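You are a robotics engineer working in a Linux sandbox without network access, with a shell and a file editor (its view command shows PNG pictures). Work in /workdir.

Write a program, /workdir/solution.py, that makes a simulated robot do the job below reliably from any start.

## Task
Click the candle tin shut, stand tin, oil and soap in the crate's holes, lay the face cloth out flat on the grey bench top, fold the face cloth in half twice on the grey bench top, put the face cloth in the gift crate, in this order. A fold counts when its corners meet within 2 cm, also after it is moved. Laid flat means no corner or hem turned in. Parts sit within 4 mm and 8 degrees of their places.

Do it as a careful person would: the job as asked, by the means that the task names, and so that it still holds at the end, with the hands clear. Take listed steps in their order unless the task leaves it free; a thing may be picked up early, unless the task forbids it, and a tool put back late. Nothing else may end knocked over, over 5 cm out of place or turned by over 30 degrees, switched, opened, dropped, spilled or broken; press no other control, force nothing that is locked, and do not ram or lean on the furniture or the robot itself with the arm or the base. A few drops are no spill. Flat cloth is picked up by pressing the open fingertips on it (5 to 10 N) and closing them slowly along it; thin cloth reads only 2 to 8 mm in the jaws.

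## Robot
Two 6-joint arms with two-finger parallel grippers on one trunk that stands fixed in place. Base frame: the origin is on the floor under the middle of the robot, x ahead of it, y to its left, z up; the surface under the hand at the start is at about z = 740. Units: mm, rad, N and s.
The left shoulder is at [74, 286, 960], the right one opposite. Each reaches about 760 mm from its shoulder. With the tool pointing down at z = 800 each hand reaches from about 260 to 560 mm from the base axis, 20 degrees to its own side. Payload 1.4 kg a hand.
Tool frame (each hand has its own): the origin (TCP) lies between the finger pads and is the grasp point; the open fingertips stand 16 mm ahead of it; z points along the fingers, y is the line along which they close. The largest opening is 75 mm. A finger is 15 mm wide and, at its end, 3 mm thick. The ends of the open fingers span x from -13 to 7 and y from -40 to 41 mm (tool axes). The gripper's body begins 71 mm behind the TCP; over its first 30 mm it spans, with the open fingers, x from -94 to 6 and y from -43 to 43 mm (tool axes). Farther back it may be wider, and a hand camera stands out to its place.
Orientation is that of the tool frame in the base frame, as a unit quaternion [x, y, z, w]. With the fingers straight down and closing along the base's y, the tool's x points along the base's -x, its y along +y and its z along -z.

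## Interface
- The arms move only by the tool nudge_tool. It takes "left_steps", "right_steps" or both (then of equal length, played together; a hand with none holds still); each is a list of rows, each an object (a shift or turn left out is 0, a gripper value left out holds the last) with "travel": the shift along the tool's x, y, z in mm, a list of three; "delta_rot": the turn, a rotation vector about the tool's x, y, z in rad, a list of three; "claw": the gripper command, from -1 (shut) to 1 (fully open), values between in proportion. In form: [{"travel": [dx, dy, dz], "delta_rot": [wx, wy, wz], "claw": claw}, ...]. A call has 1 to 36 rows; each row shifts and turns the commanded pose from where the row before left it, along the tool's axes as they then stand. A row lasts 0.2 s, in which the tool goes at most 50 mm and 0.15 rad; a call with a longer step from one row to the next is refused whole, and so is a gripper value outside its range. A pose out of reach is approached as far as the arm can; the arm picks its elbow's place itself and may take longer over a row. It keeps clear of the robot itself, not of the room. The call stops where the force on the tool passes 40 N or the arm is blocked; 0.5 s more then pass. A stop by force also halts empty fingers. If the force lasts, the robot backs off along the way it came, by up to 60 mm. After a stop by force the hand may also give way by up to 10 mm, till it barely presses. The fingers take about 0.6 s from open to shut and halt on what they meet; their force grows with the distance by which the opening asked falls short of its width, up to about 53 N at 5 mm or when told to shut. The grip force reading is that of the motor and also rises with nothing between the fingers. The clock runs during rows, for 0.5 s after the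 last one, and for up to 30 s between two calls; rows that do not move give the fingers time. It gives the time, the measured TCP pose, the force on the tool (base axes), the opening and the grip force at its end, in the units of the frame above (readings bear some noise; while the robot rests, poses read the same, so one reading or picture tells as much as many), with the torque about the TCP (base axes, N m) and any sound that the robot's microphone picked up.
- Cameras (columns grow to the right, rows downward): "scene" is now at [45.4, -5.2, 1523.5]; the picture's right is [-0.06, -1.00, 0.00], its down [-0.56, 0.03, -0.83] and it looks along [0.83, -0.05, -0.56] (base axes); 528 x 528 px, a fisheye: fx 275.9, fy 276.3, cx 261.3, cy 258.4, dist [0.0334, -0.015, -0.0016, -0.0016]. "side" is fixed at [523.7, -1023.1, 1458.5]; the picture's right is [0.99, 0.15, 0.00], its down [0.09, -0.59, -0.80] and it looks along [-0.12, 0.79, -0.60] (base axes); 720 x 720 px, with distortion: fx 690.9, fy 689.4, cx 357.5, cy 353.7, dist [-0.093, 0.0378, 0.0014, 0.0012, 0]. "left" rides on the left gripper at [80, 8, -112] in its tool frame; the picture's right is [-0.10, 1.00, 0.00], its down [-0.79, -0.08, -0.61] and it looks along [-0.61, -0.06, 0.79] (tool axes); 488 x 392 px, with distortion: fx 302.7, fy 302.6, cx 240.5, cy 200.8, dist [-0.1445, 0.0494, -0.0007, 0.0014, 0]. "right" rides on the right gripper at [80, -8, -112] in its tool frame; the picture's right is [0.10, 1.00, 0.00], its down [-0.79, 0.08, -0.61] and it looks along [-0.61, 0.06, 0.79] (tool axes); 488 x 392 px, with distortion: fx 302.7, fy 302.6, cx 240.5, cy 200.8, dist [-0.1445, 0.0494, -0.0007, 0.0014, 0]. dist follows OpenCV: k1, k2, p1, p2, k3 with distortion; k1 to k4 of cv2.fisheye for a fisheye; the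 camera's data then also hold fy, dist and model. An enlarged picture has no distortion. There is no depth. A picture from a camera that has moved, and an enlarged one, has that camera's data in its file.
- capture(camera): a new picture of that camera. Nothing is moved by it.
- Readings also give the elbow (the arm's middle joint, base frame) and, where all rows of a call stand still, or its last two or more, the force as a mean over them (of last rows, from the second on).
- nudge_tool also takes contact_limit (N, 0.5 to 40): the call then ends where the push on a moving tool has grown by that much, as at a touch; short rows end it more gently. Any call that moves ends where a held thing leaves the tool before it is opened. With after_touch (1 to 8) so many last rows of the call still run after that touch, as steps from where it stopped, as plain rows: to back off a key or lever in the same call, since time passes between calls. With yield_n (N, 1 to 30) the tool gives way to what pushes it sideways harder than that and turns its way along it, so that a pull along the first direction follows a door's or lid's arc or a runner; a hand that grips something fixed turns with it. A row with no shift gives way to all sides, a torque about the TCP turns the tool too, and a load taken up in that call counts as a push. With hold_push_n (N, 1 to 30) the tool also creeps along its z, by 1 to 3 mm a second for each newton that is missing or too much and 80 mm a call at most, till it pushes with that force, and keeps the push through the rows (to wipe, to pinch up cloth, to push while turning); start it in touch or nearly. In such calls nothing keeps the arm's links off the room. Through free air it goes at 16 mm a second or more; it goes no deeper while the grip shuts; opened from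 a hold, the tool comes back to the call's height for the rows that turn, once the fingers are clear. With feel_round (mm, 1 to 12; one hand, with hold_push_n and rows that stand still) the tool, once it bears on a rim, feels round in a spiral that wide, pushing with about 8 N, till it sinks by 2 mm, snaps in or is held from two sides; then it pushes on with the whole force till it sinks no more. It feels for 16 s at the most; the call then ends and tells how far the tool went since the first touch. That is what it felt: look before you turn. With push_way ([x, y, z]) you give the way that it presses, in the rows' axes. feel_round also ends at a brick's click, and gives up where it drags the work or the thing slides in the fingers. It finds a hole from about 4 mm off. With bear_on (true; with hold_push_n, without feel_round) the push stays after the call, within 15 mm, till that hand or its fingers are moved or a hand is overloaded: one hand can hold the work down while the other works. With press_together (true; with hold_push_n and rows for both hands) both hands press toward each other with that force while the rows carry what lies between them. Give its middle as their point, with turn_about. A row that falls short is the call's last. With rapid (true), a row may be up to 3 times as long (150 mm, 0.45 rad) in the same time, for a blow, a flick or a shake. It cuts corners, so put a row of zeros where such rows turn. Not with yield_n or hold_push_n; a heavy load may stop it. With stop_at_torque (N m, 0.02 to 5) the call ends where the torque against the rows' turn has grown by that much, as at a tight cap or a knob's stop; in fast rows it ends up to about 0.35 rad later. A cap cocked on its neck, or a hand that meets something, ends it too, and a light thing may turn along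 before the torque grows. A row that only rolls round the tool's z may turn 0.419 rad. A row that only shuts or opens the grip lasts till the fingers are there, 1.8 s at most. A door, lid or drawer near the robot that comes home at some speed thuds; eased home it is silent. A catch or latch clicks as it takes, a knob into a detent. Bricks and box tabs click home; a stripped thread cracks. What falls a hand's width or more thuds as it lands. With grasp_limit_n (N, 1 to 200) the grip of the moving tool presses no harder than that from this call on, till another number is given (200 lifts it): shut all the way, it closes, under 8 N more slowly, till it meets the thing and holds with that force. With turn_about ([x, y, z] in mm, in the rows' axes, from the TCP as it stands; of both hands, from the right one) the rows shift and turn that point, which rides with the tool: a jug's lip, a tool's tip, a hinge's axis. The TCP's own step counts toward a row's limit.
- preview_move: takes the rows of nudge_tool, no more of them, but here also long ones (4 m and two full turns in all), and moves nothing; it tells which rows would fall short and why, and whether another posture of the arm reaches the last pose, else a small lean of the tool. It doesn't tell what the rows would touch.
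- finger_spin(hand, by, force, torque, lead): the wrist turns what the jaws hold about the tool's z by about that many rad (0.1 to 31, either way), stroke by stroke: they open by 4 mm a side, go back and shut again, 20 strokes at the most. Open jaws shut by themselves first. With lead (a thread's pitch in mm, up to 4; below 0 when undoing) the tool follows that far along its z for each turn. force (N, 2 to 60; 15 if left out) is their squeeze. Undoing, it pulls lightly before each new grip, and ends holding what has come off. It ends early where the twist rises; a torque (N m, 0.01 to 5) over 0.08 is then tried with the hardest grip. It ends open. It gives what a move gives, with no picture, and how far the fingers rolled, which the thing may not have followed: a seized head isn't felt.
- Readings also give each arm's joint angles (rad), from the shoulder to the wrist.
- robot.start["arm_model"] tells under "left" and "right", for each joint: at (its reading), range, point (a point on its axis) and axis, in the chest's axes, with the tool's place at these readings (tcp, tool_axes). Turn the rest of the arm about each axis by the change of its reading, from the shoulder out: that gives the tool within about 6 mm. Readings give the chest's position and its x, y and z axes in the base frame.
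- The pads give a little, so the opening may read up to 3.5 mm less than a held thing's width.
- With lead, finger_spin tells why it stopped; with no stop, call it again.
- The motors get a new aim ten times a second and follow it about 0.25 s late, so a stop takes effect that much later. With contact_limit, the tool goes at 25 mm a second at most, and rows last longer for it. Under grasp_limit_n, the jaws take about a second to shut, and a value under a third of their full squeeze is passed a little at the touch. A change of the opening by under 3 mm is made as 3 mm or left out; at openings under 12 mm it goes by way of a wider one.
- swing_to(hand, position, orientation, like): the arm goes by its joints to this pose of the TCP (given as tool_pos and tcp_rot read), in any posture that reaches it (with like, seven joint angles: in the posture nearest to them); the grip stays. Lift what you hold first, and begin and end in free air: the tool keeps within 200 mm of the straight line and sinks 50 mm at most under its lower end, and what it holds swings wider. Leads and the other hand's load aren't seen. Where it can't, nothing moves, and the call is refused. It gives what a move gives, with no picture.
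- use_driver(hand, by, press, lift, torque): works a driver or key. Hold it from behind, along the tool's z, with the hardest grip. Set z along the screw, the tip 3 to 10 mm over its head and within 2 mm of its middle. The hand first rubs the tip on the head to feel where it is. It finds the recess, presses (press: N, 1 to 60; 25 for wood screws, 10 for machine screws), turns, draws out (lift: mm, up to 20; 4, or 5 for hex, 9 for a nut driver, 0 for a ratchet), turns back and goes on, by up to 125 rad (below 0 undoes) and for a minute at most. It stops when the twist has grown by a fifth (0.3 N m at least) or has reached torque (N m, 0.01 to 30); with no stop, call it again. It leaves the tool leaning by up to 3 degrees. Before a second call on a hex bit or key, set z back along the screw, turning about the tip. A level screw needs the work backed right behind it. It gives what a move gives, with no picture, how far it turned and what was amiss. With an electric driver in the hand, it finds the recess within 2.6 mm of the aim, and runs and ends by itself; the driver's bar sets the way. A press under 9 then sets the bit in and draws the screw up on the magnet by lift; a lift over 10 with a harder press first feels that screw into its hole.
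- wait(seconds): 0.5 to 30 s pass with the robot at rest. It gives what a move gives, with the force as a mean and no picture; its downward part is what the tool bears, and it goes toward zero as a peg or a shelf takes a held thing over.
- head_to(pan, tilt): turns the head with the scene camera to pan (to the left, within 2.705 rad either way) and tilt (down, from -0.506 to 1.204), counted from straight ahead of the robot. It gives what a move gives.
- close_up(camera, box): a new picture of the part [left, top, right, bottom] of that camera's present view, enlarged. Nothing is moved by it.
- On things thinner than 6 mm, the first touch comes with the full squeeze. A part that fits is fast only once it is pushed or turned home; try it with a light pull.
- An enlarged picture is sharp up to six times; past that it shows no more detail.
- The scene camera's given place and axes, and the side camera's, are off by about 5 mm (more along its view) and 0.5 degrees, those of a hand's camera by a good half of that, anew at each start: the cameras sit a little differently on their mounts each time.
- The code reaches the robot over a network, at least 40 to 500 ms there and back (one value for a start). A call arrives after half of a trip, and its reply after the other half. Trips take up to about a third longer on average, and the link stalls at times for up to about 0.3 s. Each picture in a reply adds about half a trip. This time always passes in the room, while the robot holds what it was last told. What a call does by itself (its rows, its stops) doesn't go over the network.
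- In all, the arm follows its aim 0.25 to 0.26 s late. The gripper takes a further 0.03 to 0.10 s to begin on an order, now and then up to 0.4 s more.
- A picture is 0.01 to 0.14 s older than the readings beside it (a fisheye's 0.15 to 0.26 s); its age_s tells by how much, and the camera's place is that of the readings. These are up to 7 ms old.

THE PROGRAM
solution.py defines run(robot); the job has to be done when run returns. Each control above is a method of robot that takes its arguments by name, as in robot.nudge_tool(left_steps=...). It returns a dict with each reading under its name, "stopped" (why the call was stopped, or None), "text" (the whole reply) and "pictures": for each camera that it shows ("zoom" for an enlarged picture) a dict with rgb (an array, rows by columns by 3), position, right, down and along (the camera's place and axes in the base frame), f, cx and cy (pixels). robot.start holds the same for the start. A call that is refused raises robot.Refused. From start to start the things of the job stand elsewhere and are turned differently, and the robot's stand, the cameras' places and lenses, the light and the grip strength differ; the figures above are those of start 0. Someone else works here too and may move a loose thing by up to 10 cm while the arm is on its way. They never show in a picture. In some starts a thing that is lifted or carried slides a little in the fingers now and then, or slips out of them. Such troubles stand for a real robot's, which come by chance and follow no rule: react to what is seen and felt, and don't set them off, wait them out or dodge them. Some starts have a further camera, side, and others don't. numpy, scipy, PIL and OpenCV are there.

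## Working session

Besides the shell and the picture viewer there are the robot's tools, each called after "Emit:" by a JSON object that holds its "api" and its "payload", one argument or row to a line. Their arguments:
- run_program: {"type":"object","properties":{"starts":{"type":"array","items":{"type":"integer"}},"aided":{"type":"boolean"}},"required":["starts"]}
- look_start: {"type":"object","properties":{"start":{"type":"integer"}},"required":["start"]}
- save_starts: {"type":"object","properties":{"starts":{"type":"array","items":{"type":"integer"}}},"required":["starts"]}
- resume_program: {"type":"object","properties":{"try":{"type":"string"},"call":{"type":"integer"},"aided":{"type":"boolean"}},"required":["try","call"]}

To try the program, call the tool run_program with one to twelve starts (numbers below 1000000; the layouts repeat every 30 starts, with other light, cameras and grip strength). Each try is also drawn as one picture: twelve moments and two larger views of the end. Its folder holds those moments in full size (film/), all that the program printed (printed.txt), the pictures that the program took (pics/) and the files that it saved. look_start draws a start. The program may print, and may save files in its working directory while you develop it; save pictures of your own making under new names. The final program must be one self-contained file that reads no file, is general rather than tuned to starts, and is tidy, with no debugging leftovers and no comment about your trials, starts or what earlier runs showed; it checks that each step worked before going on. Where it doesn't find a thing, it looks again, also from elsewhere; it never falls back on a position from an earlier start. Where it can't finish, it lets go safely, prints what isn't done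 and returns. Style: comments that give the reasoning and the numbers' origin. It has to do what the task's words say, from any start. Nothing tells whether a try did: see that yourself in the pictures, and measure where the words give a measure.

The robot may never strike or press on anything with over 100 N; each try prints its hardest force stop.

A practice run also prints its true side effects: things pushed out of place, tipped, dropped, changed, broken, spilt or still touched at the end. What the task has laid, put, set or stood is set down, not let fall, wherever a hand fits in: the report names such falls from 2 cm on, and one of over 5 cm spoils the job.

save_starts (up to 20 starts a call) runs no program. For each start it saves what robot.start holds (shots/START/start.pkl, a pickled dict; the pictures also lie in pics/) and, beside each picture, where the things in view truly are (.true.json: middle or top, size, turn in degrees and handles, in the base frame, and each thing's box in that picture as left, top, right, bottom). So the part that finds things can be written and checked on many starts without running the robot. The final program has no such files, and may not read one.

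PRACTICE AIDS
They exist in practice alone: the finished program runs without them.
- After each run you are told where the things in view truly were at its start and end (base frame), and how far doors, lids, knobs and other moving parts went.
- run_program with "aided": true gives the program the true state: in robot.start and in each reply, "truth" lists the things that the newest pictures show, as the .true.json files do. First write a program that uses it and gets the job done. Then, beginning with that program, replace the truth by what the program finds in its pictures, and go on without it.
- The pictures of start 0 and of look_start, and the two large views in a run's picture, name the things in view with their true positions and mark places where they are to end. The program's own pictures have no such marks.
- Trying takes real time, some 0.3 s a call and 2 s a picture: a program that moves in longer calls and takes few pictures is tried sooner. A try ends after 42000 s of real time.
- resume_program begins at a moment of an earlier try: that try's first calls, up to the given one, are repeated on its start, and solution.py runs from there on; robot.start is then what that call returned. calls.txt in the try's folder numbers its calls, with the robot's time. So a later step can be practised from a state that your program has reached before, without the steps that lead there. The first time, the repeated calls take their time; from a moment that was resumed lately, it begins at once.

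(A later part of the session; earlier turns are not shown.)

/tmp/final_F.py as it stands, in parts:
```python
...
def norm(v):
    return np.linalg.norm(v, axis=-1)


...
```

Emit:
{"api": "run_program", "payload": {
  "starts": [112,113,114,115,116,117,118,119,120,121],
  "aided": false
}}

```text
start 112: the program ran to its end; ended at 711 s after 350 calls; force stops 0; side effects: none; picture: runs/047_start112/film.png
truly, at the start (base frame, mm): gift crate middle [535.0, -506.0, 760.0], turned 41.0 degrees; copper candle tin middle [344.0, -227.0, 765.0], turned -67.0 degrees; bath oil bottle middle [313.0, -456.0, 778.0], turned -168.0 degrees; soap cube middle [234.0, -373.0, 757.0], turned -172.0 degrees; copper tin lid middle [301.0, -605.0, 746.0], turned -107.0 degrees; face cloth middle [394.0, -50.0, 764.0], its own corners [[415.0, 24.0, 743.0], [341.0, -47.0, 743.0], [379.0, -200.0, 743.0], [463.0, 28.0, 744.0]], 30% lying open; grey bench top top [473.0, -150.0, 740.0], turned -90.0 degrees; gift crate top [506.0, -531.0, 745.0], turned 41.0 degrees
truly, at the end (base frame, mm): gift crate middle [529.0, -502.0, 760.0], turned 38.0 degrees; copper candle tin middle [571.0, -395.0, 770.0], turned -70.0 degrees; bath oil bottle middle [612.0, -448.0, 783.0], turned 125.0 degrees; soap cube middle [647.0, -494.0, 762.0], turned -143.0 degrees; copper tin lid middle [571.0, -395.0, 791.0], turned -112.0 degrees; face cloth middle [478.0, -537.0, 759.0], its own corners [[468.0, -636.0, 754.0], [463.0, -635.0, 763.0], [468.0, -629.0, 767.0], [463.0, -635.0, 749.0]], 25% lying open; grey bench top top [473.0, -150.0, 740.0], turned -90.0 degrees; gift crate top [499.0, -525.0, 745.0], turned 38.0 degrees

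start 113: the program ran to its end; ended at 919 s after 429 calls; force stops 0; side effects: none; picture: runs/047_start113/film.png
truly, at the start (base frame, mm): gift crate middle [585.0, -407.0, 760.0], turned 111.0 degrees; copper candle tin middle [362.0, -244.0, 765.0], turned -105.0 degrees; bath oil bottle middle [544.0, -196.0, 778.0], turned -2.0 degrees; soap cube middle [358.0, -552.0, 757.0], turned -102.0 degrees; copper tin lid middle [477.0, -141.0, 746.0], turned -175.0 degrees; face cloth middle [536.0, -12.0, 764.0], its own corners [[563.0, 45.0, 743.0], [486.0, -14.0, 743.0], [512.0, -164.0, 743.0], [576.0, 45.0, 743.0]], 30% lying open; grey bench top top [523.0, -50.0, 740.0], turned -90.0 degrees; gift crate top [599.0, -443.0, 745.0], turned 111.0 degrees
truly, at the end (base frame, mm): gift crate middle [588.0, -398.0, 760.0], turned 111.0 degrees; copper candle tin middle [498.0, -328.0, 770.0], turned -39.0 degrees; bath oil bottle middle [561.0, -303.0, 783.0], turned -27.0 degrees; soap cube middle [616.0, -283.0, 762.0], turned -70.0 degrees; copper tin lid middle [498.0, -328.0, 791.0], turned -123.0 degrees; face cloth middle [580.0, -434.0, 759.0], its own corners [[542.0, -526.0, 748.0], [543.0, -520.0, 766.0], [534.0, -519.0, 762.0], [537.0, -524.0, 755.0]], 26% lying open; grey bench top top [523.0, -50.0, 740.0], turned -90.0 degrees; gift crate top [602.0, -434.0, 745.0], turned 111.0 degrees

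start 114: the program ran to its end; ended at 1437 s after 616 calls; force stops 0; side effects: none; picture: runs/047_start114/film.png
truly, at the start (base frame, mm): gift crate middle [711.0, -26.0, 760.0], turned -65.0 degrees; copper candle tin middle [319.0, 27.0, 765.0], turned 8.0 degrees; bath oil bottle middle [473.0, -190.0, 778.0], turned -10.0 degrees; soap cube middle [572.0, -288.0, 757.0], turned 57.0 degrees; copper tin lid middle [662.0, -267.0, 746.0], turned -39.0 degrees; face cloth middle [404.0, 92.0, 765.0], its own corners [[397.0, 156.0, 743.0], [360.0, 64.0, 743.0], [465.0, -54.0, 743.0], [411.0, 169.0, 743.0]], 30% lying open; grey bench top top [441.0, 158.0, 740.0], turned -45.0 degrees; gift crate top [696.0, 8.0, 745.0], turned -65.0 degrees
truly, at the end (base frame, mm): gift crate middle [705.0, -21.0, 760.0], turned -65.0 degrees; copper candle tin middle [801.0, -84.0, 770.0], turned 0.0 degrees; bath oil bottle middle [741.0, -113.0, 783.0], turned 26.0 degrees; soap cube middle [686.0, -138.0, 762.0], turned 115.0 degrees; copper tin lid middle [801.0, -84.0, 791.0], turned -17.0 degrees; face cloth middle [688.0, 5.0, 762.0], its own corners [[675.0, -86.0, 748.0], [665.0, -88.0, 752.0], [666.0, -89.0, 759.0], [672.0, -78.0, 767.0]], 23% lying open; grey bench top top [441.0, 158.0, 740.0], turned -45.0 degrees; gift crate top [689.0, 14.0, 745.0], turned -65.0 degrees

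start 115: the program ran to its end; ended at 608 s after 301 calls; force stops 0; side effects: none; picture: runs/047_start115/film.png
truly, at the start (base frame, mm): gift crate middle [601.0, -374.0, 760.0], turned -6.0 degrees; copper candle tin middle [345.0, -209.0, 765.0], turned 81.0 degrees; bath oil bottle middle [499.0, -117.0, 778.0], turned 3.0 degrees; soap cube middle [353.0, -467.0, 757.0], turned 165.0 degrees; copper tin lid middle [455.0, -193.0, 746.0], turned -94.0 degrees; face cloth middle [532.0, 13.0, 764.0], its own corners [[580.0, 63.0, 743.0], [482.0, 32.0, 743.0], [470.0, -108.0, 769.0], [623.0, 63.0, 743.0]], 29% lying open; grey bench top top [573.0, -50.0, 740.0], turned -90.0 degrees; gift crate top [563.0, -369.0, 745.0], turned -6.0 degrees
truly, at the end (base frame, mm): gift crate middle [599.0, -376.0, 760.0], turned -7.0 degrees; copper candle tin middle [705.0, -329.0, 770.0], turned 123.0 degrees; bath oil bottle middle [695.0, -397.0, 783.0], turned -79.0 degrees; soap cube middle [687.0, -454.0, 762.0], turned 173.0 degrees; copper tin lid middle [705.0, -329.0, 791.0], turned 34.0 degrees; face cloth middle [549.0, -391.0, 757.0], its own corners [[609.0, -462.0, 766.0], [609.0, -472.0, 762.0], [613.0, -471.0, 752.0], [596.0, -470.0, 748.0]], 26% lying open; grey bench top top [573.0, -50.0, 740.0], turned -90.0 degrees; gift crate top [561.0, -371.0, 745.0], turned -7.0 degrees

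start 116: the program ran to its end; ended at 581 s after 314 calls; force stops 0; side effects: none; picture: runs/047_start116/film.png
truly, at the start (base frame, mm): gift crate middle [654.0, -382.0, 760.0], turned 142.0 degrees; copper candle tin middle [362.0, -231.0, 765.0], turned -80.0 degrees; bath oil bottle middle [347.0, -389.0, 778.0], turned -41.0 degrees; soap cube middle [433.0, -541.0, 757.0], turned 32.0 degrees; copper tin lid middle [393.0, -317.0, 746.0], turned -112.0 degrees; face cloth middle [537.0, 37.0, 765.0], its own corners [[573.0, 93.0, 743.0], [487.0, 39.0, 743.0], [497.0, -115.0, 743.0], [585.0, 98.0, 743.0]], 29% lying open; grey bench top top [573.0, -50.0, 740.0], turned -90.0 degrees; gift crate top [685.0, -405.0, 745.0], turned 142.0 degrees
truly, at the end (base frame, mm): gift crate middle [631.0, -387.0, 760.0], turned 143.0 degrees; copper candle tin middle [516.0, -376.0, 770.0], turned -71.0 degrees; bath oil bottle middle [558.0, -322.0, 783.0], turned -78.0 degrees; soap cube middle [593.0, -275.0, 762.0], turned -37.0 degrees; copper tin lid middle [516.0, -376.0, 791.0], turned -103.0 degrees; face cloth middle [647.0, -427.0, 757.0], its own corners [[662.0, -524.0, 755.0], [665.0, -528.0, 749.0], [670.0, -524.0, 771.0], [662.0, -527.0, 761.0]], 26% lying open; grey bench top top [573.0, -50.0, 740.0], turned -90.0 degrees; gift crate top [661.0, -410.0, 745.0], turned 143.0 degrees

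start 117: the program ran to its end; ended at 2881 s after 992 calls; force stops 0; side effects: none; picture: runs/047_start117/film.png
truly, at the start (base frame, mm): gift crate middle [733.0, -42.0, 760.0], turned -77.0 degrees; copper candle tin middle [435.0, -60.0, 765.0], turned -83.0 degrees; bath oil bottle middle [648.0, -258.0, 778.0], turned 58.0 degrees; soap cube middle [520.0, -269.0, 757.0], turned -59.0 degrees; copper tin lid middle [493.0, -181.0, 746.0], turned -40.0 degrees; face cloth middle [444.0, 121.0, 765.0], its own corners [[424.0, 187.0, 745.0], [409.0, 89.0, 743.0], [531.0, -12.0, 743.0], [428.0, 198.0, 743.0]], 29% lying open; grey bench top top [511.0, 87.0, 740.0], turned -45.0 degrees; gift crate top [724.0, -5.0, 745.0], turned -77.0 degrees
truly, at the end (base frame, mm): gift crate middle [729.0, -43.0, 760.0], turned -78.0 degrees; copper candle tin middle [809.0, -127.0, 770.0], turned -119.0 degrees; bath oil bottle middle [743.0, -141.0, 783.0], turned -170.0 degrees; soap cube middle [686.0, -154.0, 762.0], turned -78.0 degrees; copper tin lid middle [809.0, -127.0, 791.0], turned 137.0 degrees; face cloth middle [388.0, 171.0, 744.0], its own corners [[236.0, 22.0, 744.0], [249.0, 317.0, 746.0], [526.0, 296.0, 743.0], [531.0, 25.0, 743.0]], 96% lying open; grey bench top top [511.0, 87.0, 740.0], turned -45.0 degrees; gift crate top [721.0, -6.0, 745.0], turned -78.0 degrees
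Stopped, as the cloth would not lie flat. Not done: laying the cloth flat, folding it twice and putting it in the crate

start 118: the program ran to its end; ended at 604 s after 282 calls; force stops 0; side effects: none; picture: runs/047_start118/film.png
truly, at the start (base frame, mm): gift crate middle [485.0, -300.0, 760.0], turned -75.0 degrees; copper candle tin middle [229.0, -229.0, 765.0], turned -115.0 degrees; bath oil bottle middle [235.0, -372.0, 778.0], turned -106.0 degrees; soap cube middle [227.0, -433.0, 757.0], turned 127.0 degrees; copper tin lid middle [231.0, 5.0, 746.0], turned 44.0 degrees; face cloth middle [333.0, 30.0, 765.0], its own corners [[395.0, 84.0, 743.0], [292.0, 53.0, 743.0], [269.0, -96.0, 743.0], [437.0, 59.0, 745.0]], 30% lying open; grey bench top top [423.0, 0.0, 740.0], turned -90.0 degrees; gift crate top [475.0, -264.0, 745.0], turned -75.0 degrees
truly, at the end (base frame, mm): gift crate middle [484.0, -300.0, 760.0], turned -75.0 degrees; copper candle tin middle [568.0, -379.0, 770.0], turned 121.0 degrees; bath oil bottle middle [502.0, -397.0, 783.0], turned -180.0 degrees; soap cube middle [446.0, -412.0, 762.0], turned 15.0 degrees; copper tin lid middle [568.0, -379.0, 791.0], turned -135.0 degrees; face cloth middle [452.0, -267.0, 758.0], its own corners [[407.0, -356.0, 765.0], [401.0, -351.0, 748.0], [402.0, -351.0, 755.0], [401.0, -353.0, 761.0]], 26% lying open; grey bench top top [423.0, 0.0, 740.0], turned -90.0 degrees; gift crate top [474.0, -264.0, 745.0], turned -75.0 degrees

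start 119: the program ran to its end; ended at 475 s after 271 calls; force stops 0; side effects: none; picture: runs/047_start119/film.png
truly, at the start (base frame, mm): gift crate middle [542.0, -503.0, 760.0], turned -17.0 degrees; copper candle tin middle [345.0, -280.0, 765.0], turned 98.0 degrees; bath oil bottle middle [254.0, -355.0, 778.0], turned -105.0 degrees; soap cube middle [338.0, -643.0, 757.0], turned 38.0 degrees; copper tin lid middle [293.0, -442.0, 746.0], turned 5.0 degrees; face cloth middle [415.0, -159.0, 765.0], its own corners [[469.0, -111.0, 743.0], [365.0, -133.0, 743.0], [350.0, -251.0, 784.0], [504.0, -120.0, 745.0]], 28% lying open; grey bench top top [473.0, -150.0, 740.0], turned -90.0 degrees; gift crate top [506.0, -492.0, 745.0], turned -17.0 degrees
truly, at the end (base frame, mm): gift crate middle [539.0, -499.0, 760.0], turned -15.0 degrees; copper candle tin middle [650.0, -468.0, 770.0], turned 55.0 degrees; bath oil bottle middle [633.0, -532.0, 783.0], turned -166.0 degrees; soap cube middle [617.0, -588.0, 762.0], turned -15.0 degrees; copper tin lid middle [650.0, -468.0, 791.0], turned -12.0 degrees; face cloth middle [499.0, -491.0, 763.0], its own corners [[555.0, -568.0, 759.0], [554.0, -564.0, 753.0], [560.0, -564.0, 748.0], [549.0, -561.0, 765.0]], 22% lying open; grey bench top top [473.0, -150.0, 740.0], turned -90.0 degrees; gift crate top [503.0, -489.0, 745.0], turned -15.0 degrees

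start 120: the program ran to its end; ended at 535 s after 298 calls; force stops 0; side effects: none; picture: runs/047_start120/film.png
truly, at the start (base frame, mm): gift crate middle [620.0, -352.0, 760.0], turned 7.0 degrees; copper candle tin middle [496.0, -80.0, 765.0], turned -51.0 degrees; bath oil bottle middle [429.0, -222.0, 778.0], turned 119.0 degrees; soap cube middle [397.0, -542.0, 757.0], turned -177.0 degrees; copper tin lid middle [398.0, -325.0, 746.0], turned -107.0 degrees; face cloth middle [575.0, 29.0, 762.0], its own corners [[608.0, 85.0, 743.0], [513.0, 42.0, 743.0], [528.0, -123.0, 743.0], [637.0, 88.0, 743.0]], 32% lying open; grey bench top top [573.0, -50.0, 740.0], turned -90.0 degrees; gift crate top [583.0, -357.0, 745.0], turned 7.0 degrees
truly, at the end (base frame, mm): gift crate middle [618.0, -352.0, 760.0], turned 7.0 degrees; copper candle tin middle [708.0, -280.0, 770.0], turned -90.0 degrees; bath oil bottle middle [717.0, -346.0, 783.0], turned 126.0 degrees; soap cube middle [723.0, -405.0, 762.0], turned -173.0 degrees; copper tin lid middle [708.0, -280.0, 791.0], turned -143.0 degrees; face cloth middle [587.0, -379.0, 759.0], its own corners [[668.0, -434.0, 769.0], [668.0, -437.0, 763.0], [668.0, -433.0, 756.0], [669.0, -440.0, 748.0]], 24% lying open; grey bench top top [573.0, -50.0, 740.0], turned -90.0 degrees; gift crate top [580.0, -357.0, 745.0], turned 7.0 degrees

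start 121: the program ran to its end; ended at 697 s after 348 calls; force stops 0; side effects: none; picture: runs/047_start121/film.png
truly, at the start (base frame, mm): gift crate middle [603.0, -375.0, 760.0], turned -71.0 degrees; copper candle tin middle [524.0, -90.0, 765.0], turned 126.0 degrees; bath oil bottle middle [429.0, -218.0, 778.0], turned 2.0 degrees; soap cube middle [383.0, -313.0, 757.0], turned 5.0 degrees; copper tin lid middle [356.0, -503.0, 746.0], turned 28.0 degrees; face cloth middle [483.0, 20.0, 765.0], its own corners [[533.0, 71.0, 743.0], [440.0, 38.0, 743.0], [418.0, -116.0, 743.0], [583.0, 64.0, 745.0]], 28% lying open; grey bench top top [573.0, 0.0, 740.0], turned -90.0 degrees; gift crate top [590.0, -339.0, 745.0], turned -71.0 degrees
truly, at the end (base frame, mm): gift crate middle [601.0, -383.0, 760.0], turned -73.0 degrees; copper candle tin middle [687.0, -460.0, 770.0], turned 126.0 degrees; bath oil bottle middle [623.0, -480.0, 783.0], turned -73.0 degrees; soap cube middle [567.0, -497.0, 762.0], turned -73.0 degrees; copper tin lid middle [687.0, -460.0, 791.0], turned -1.0 degrees; face cloth middle [589.0, -334.0, 763.0], its own corners [[533.0, -408.0, 761.0], [541.0, -405.0, 766.0], [538.0, -412.0, 748.0], [536.0, -415.0, 754.0]], 20% lying open; grey bench top top [573.0, 0.0, 740.0], turned -90.0 degrees; gift crate top [590.0, -347.0, 745.0], turned -73.0 degrees
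```

```bash
cd /workdir; cmp solution.py /tmp/final_F.py && cmp solution.py runs/047_start112/solution.py && echo "solution.py is the build that was run"; python3 - <<'E'
import numpy as np
R={112:((529,-502,38),(535,-506,41),[(571,-395),(612,-448),(647,-494)],-143,[[468,-636,754],[463,-635,763],[468,-629,767],[463,-635,749]]),
113:((588,-398,111),(585,-407,111),[(498,-328),(561,-303),(616,-283)],-70,[[542,-526,748],[543,-520,766],[534,-519,762],[537,-524,755]]),
114:((705,-21,-65),(711,-26,-65),[(801,-84),(741,-113),(686,-138)],115,[[675,-86,748],[665,-88,752],[666,-89,759],[672,-78,767]]),
115:((599,-376,-7),(601,-374,-6),[(705,-329),(695,-397),(687,-454)],173,[[609,-462,766],[609,-472,762],[613,-471,752],[596,-470,748]]),
116:((631,-387,143),(654,-382,142),[(516,-376),(558,-322),(593,-275)],-37,[[662,-524,755],[665,-528,749],[670,-524,771],[662,-527,761]]),
118:((484,-300,-75),(485,-300,-75),[(568,-379),(502,-397),(446,-412)],15,[[407,-356,765],[401,-351,748],[402,-351,755],[401,-353,761]]),
119:((539,-499,-15),(542,-503,-17),[(650,-468),(633,-532),(617,-588)],-15,[[555,-568,759],[554,-564,753],[560,-564,748],[549,-561,765]]),
120:((618,-352,7),(620,-352,7),[(708,-280),(717,-346),(723,-405)],-173,[[668,-434,769],[668,-437,763],[668,-433,756],[669,-440,748]]),
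121:((601,-383,-73),(603,-375,-71),[(687,-460),(623,-480),(567,-497)],-73,[[533,-408,761],[541,-405,766],[538,-412,748],[536,-415,754]])}
H=np.array([(98,60),(98,-7),(98,-66)])
for s,(c,h,P,sy,C) in R.items():
    a=np.radians(c[2]); M=np.array([[np.cos(a),-np.sin(a)],[np.sin(a),np.cos(a)]]); C=np.array(C,float); D=C[:,None]-C
    print(s,'corners plan %.1f 3D %.1f'%(np.linalg.norm(D[...,:2],axis=-1).max(),np.linalg.norm(D,axis=-1).max()),'holes %.1f'%np.linalg.norm(H@M.T+c[:2]-P,axis=1).max(),'soap turn',(sy-c[2]+45)%90-45,'crate moved %.0f'%np.hypot(c[0]-h[0],c[1]-h[1]))
import cv2
ims=[cv2.resize(cv2.imread(f'runs/047_start{s}/film.png')[600:1000,120:520],(320,320)) for s in range(112,122)]
for i,s in zip(ims,range(112,122)): cv2.putText(i,str(s),(4,20),0,.7,(0,255,255),2)
cv2.imwrite('dev/m1.png',np.vstack([np.hstack(ims[:5]),np.hstack(ims[5:])]))
E
```

```text
solution.py is the build that was run
112 corners plan 7.8 3D 19.6 holes 1.8 soap turn -1 crate moved 7
113 corners plan 10.6 3D 19.0 holes 1.9 soap turn -1 crate moved 9
114 corners plan 12.5 3D 20.8 holes 1.0 soap turn 0 crate moved 8
115 corners plan 17.0 3D 23.6 holes 2.1 soap turn 0 crate moved 3
116 corners plan 8.5 3D 22.9 holes 1.1 soap turn 0 crate moved 24
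118 corners plan 7.8 3D 18.7 holes 0.8 soap turn 0 crate moved 1
119 corners plan 11.4 3D 20.5 holes 1.8 soap turn 0 crate moved 5
120 corners plan 7.1 3D 21.9 holes 1.3 soap turn 0 crate moved 2
121 corners plan 11.2 3D 19.5 holes 1.2 soap turn 0 crate moved 8
```

View /workdir/dev/m1.png

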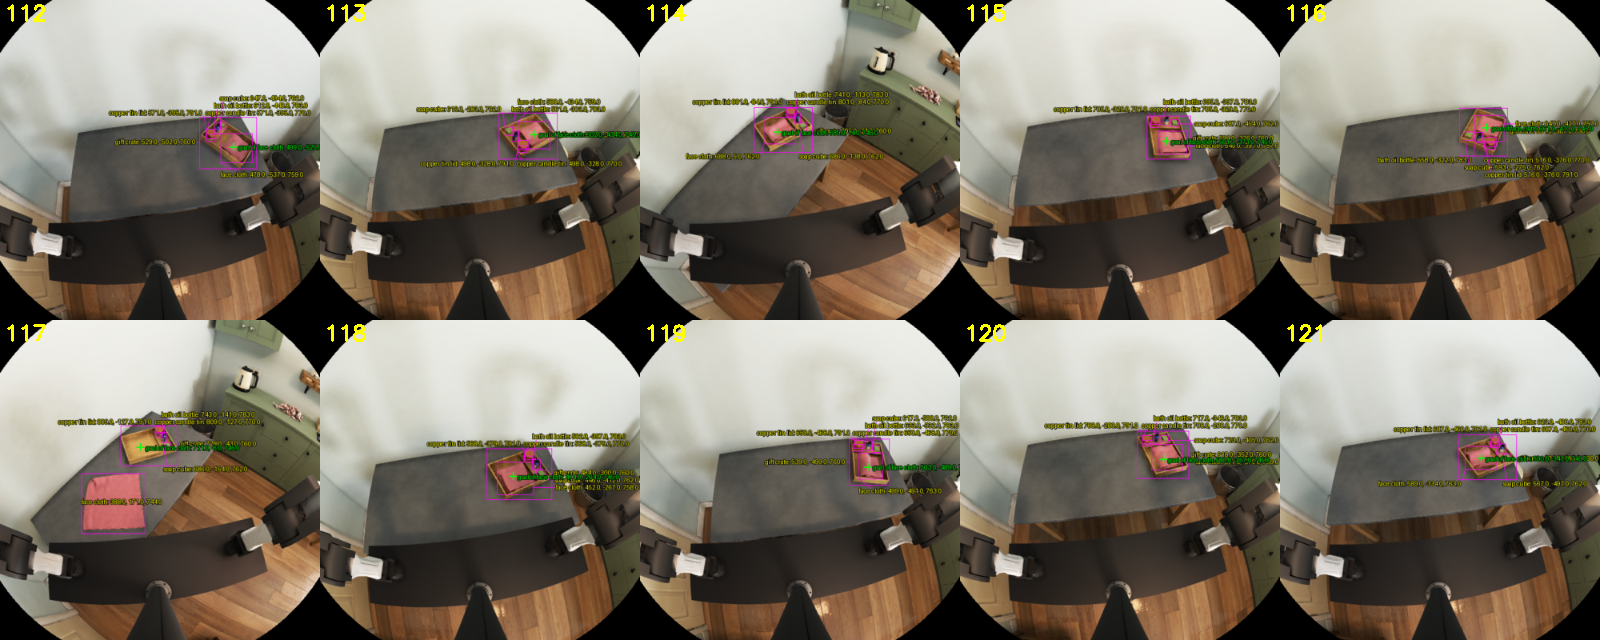

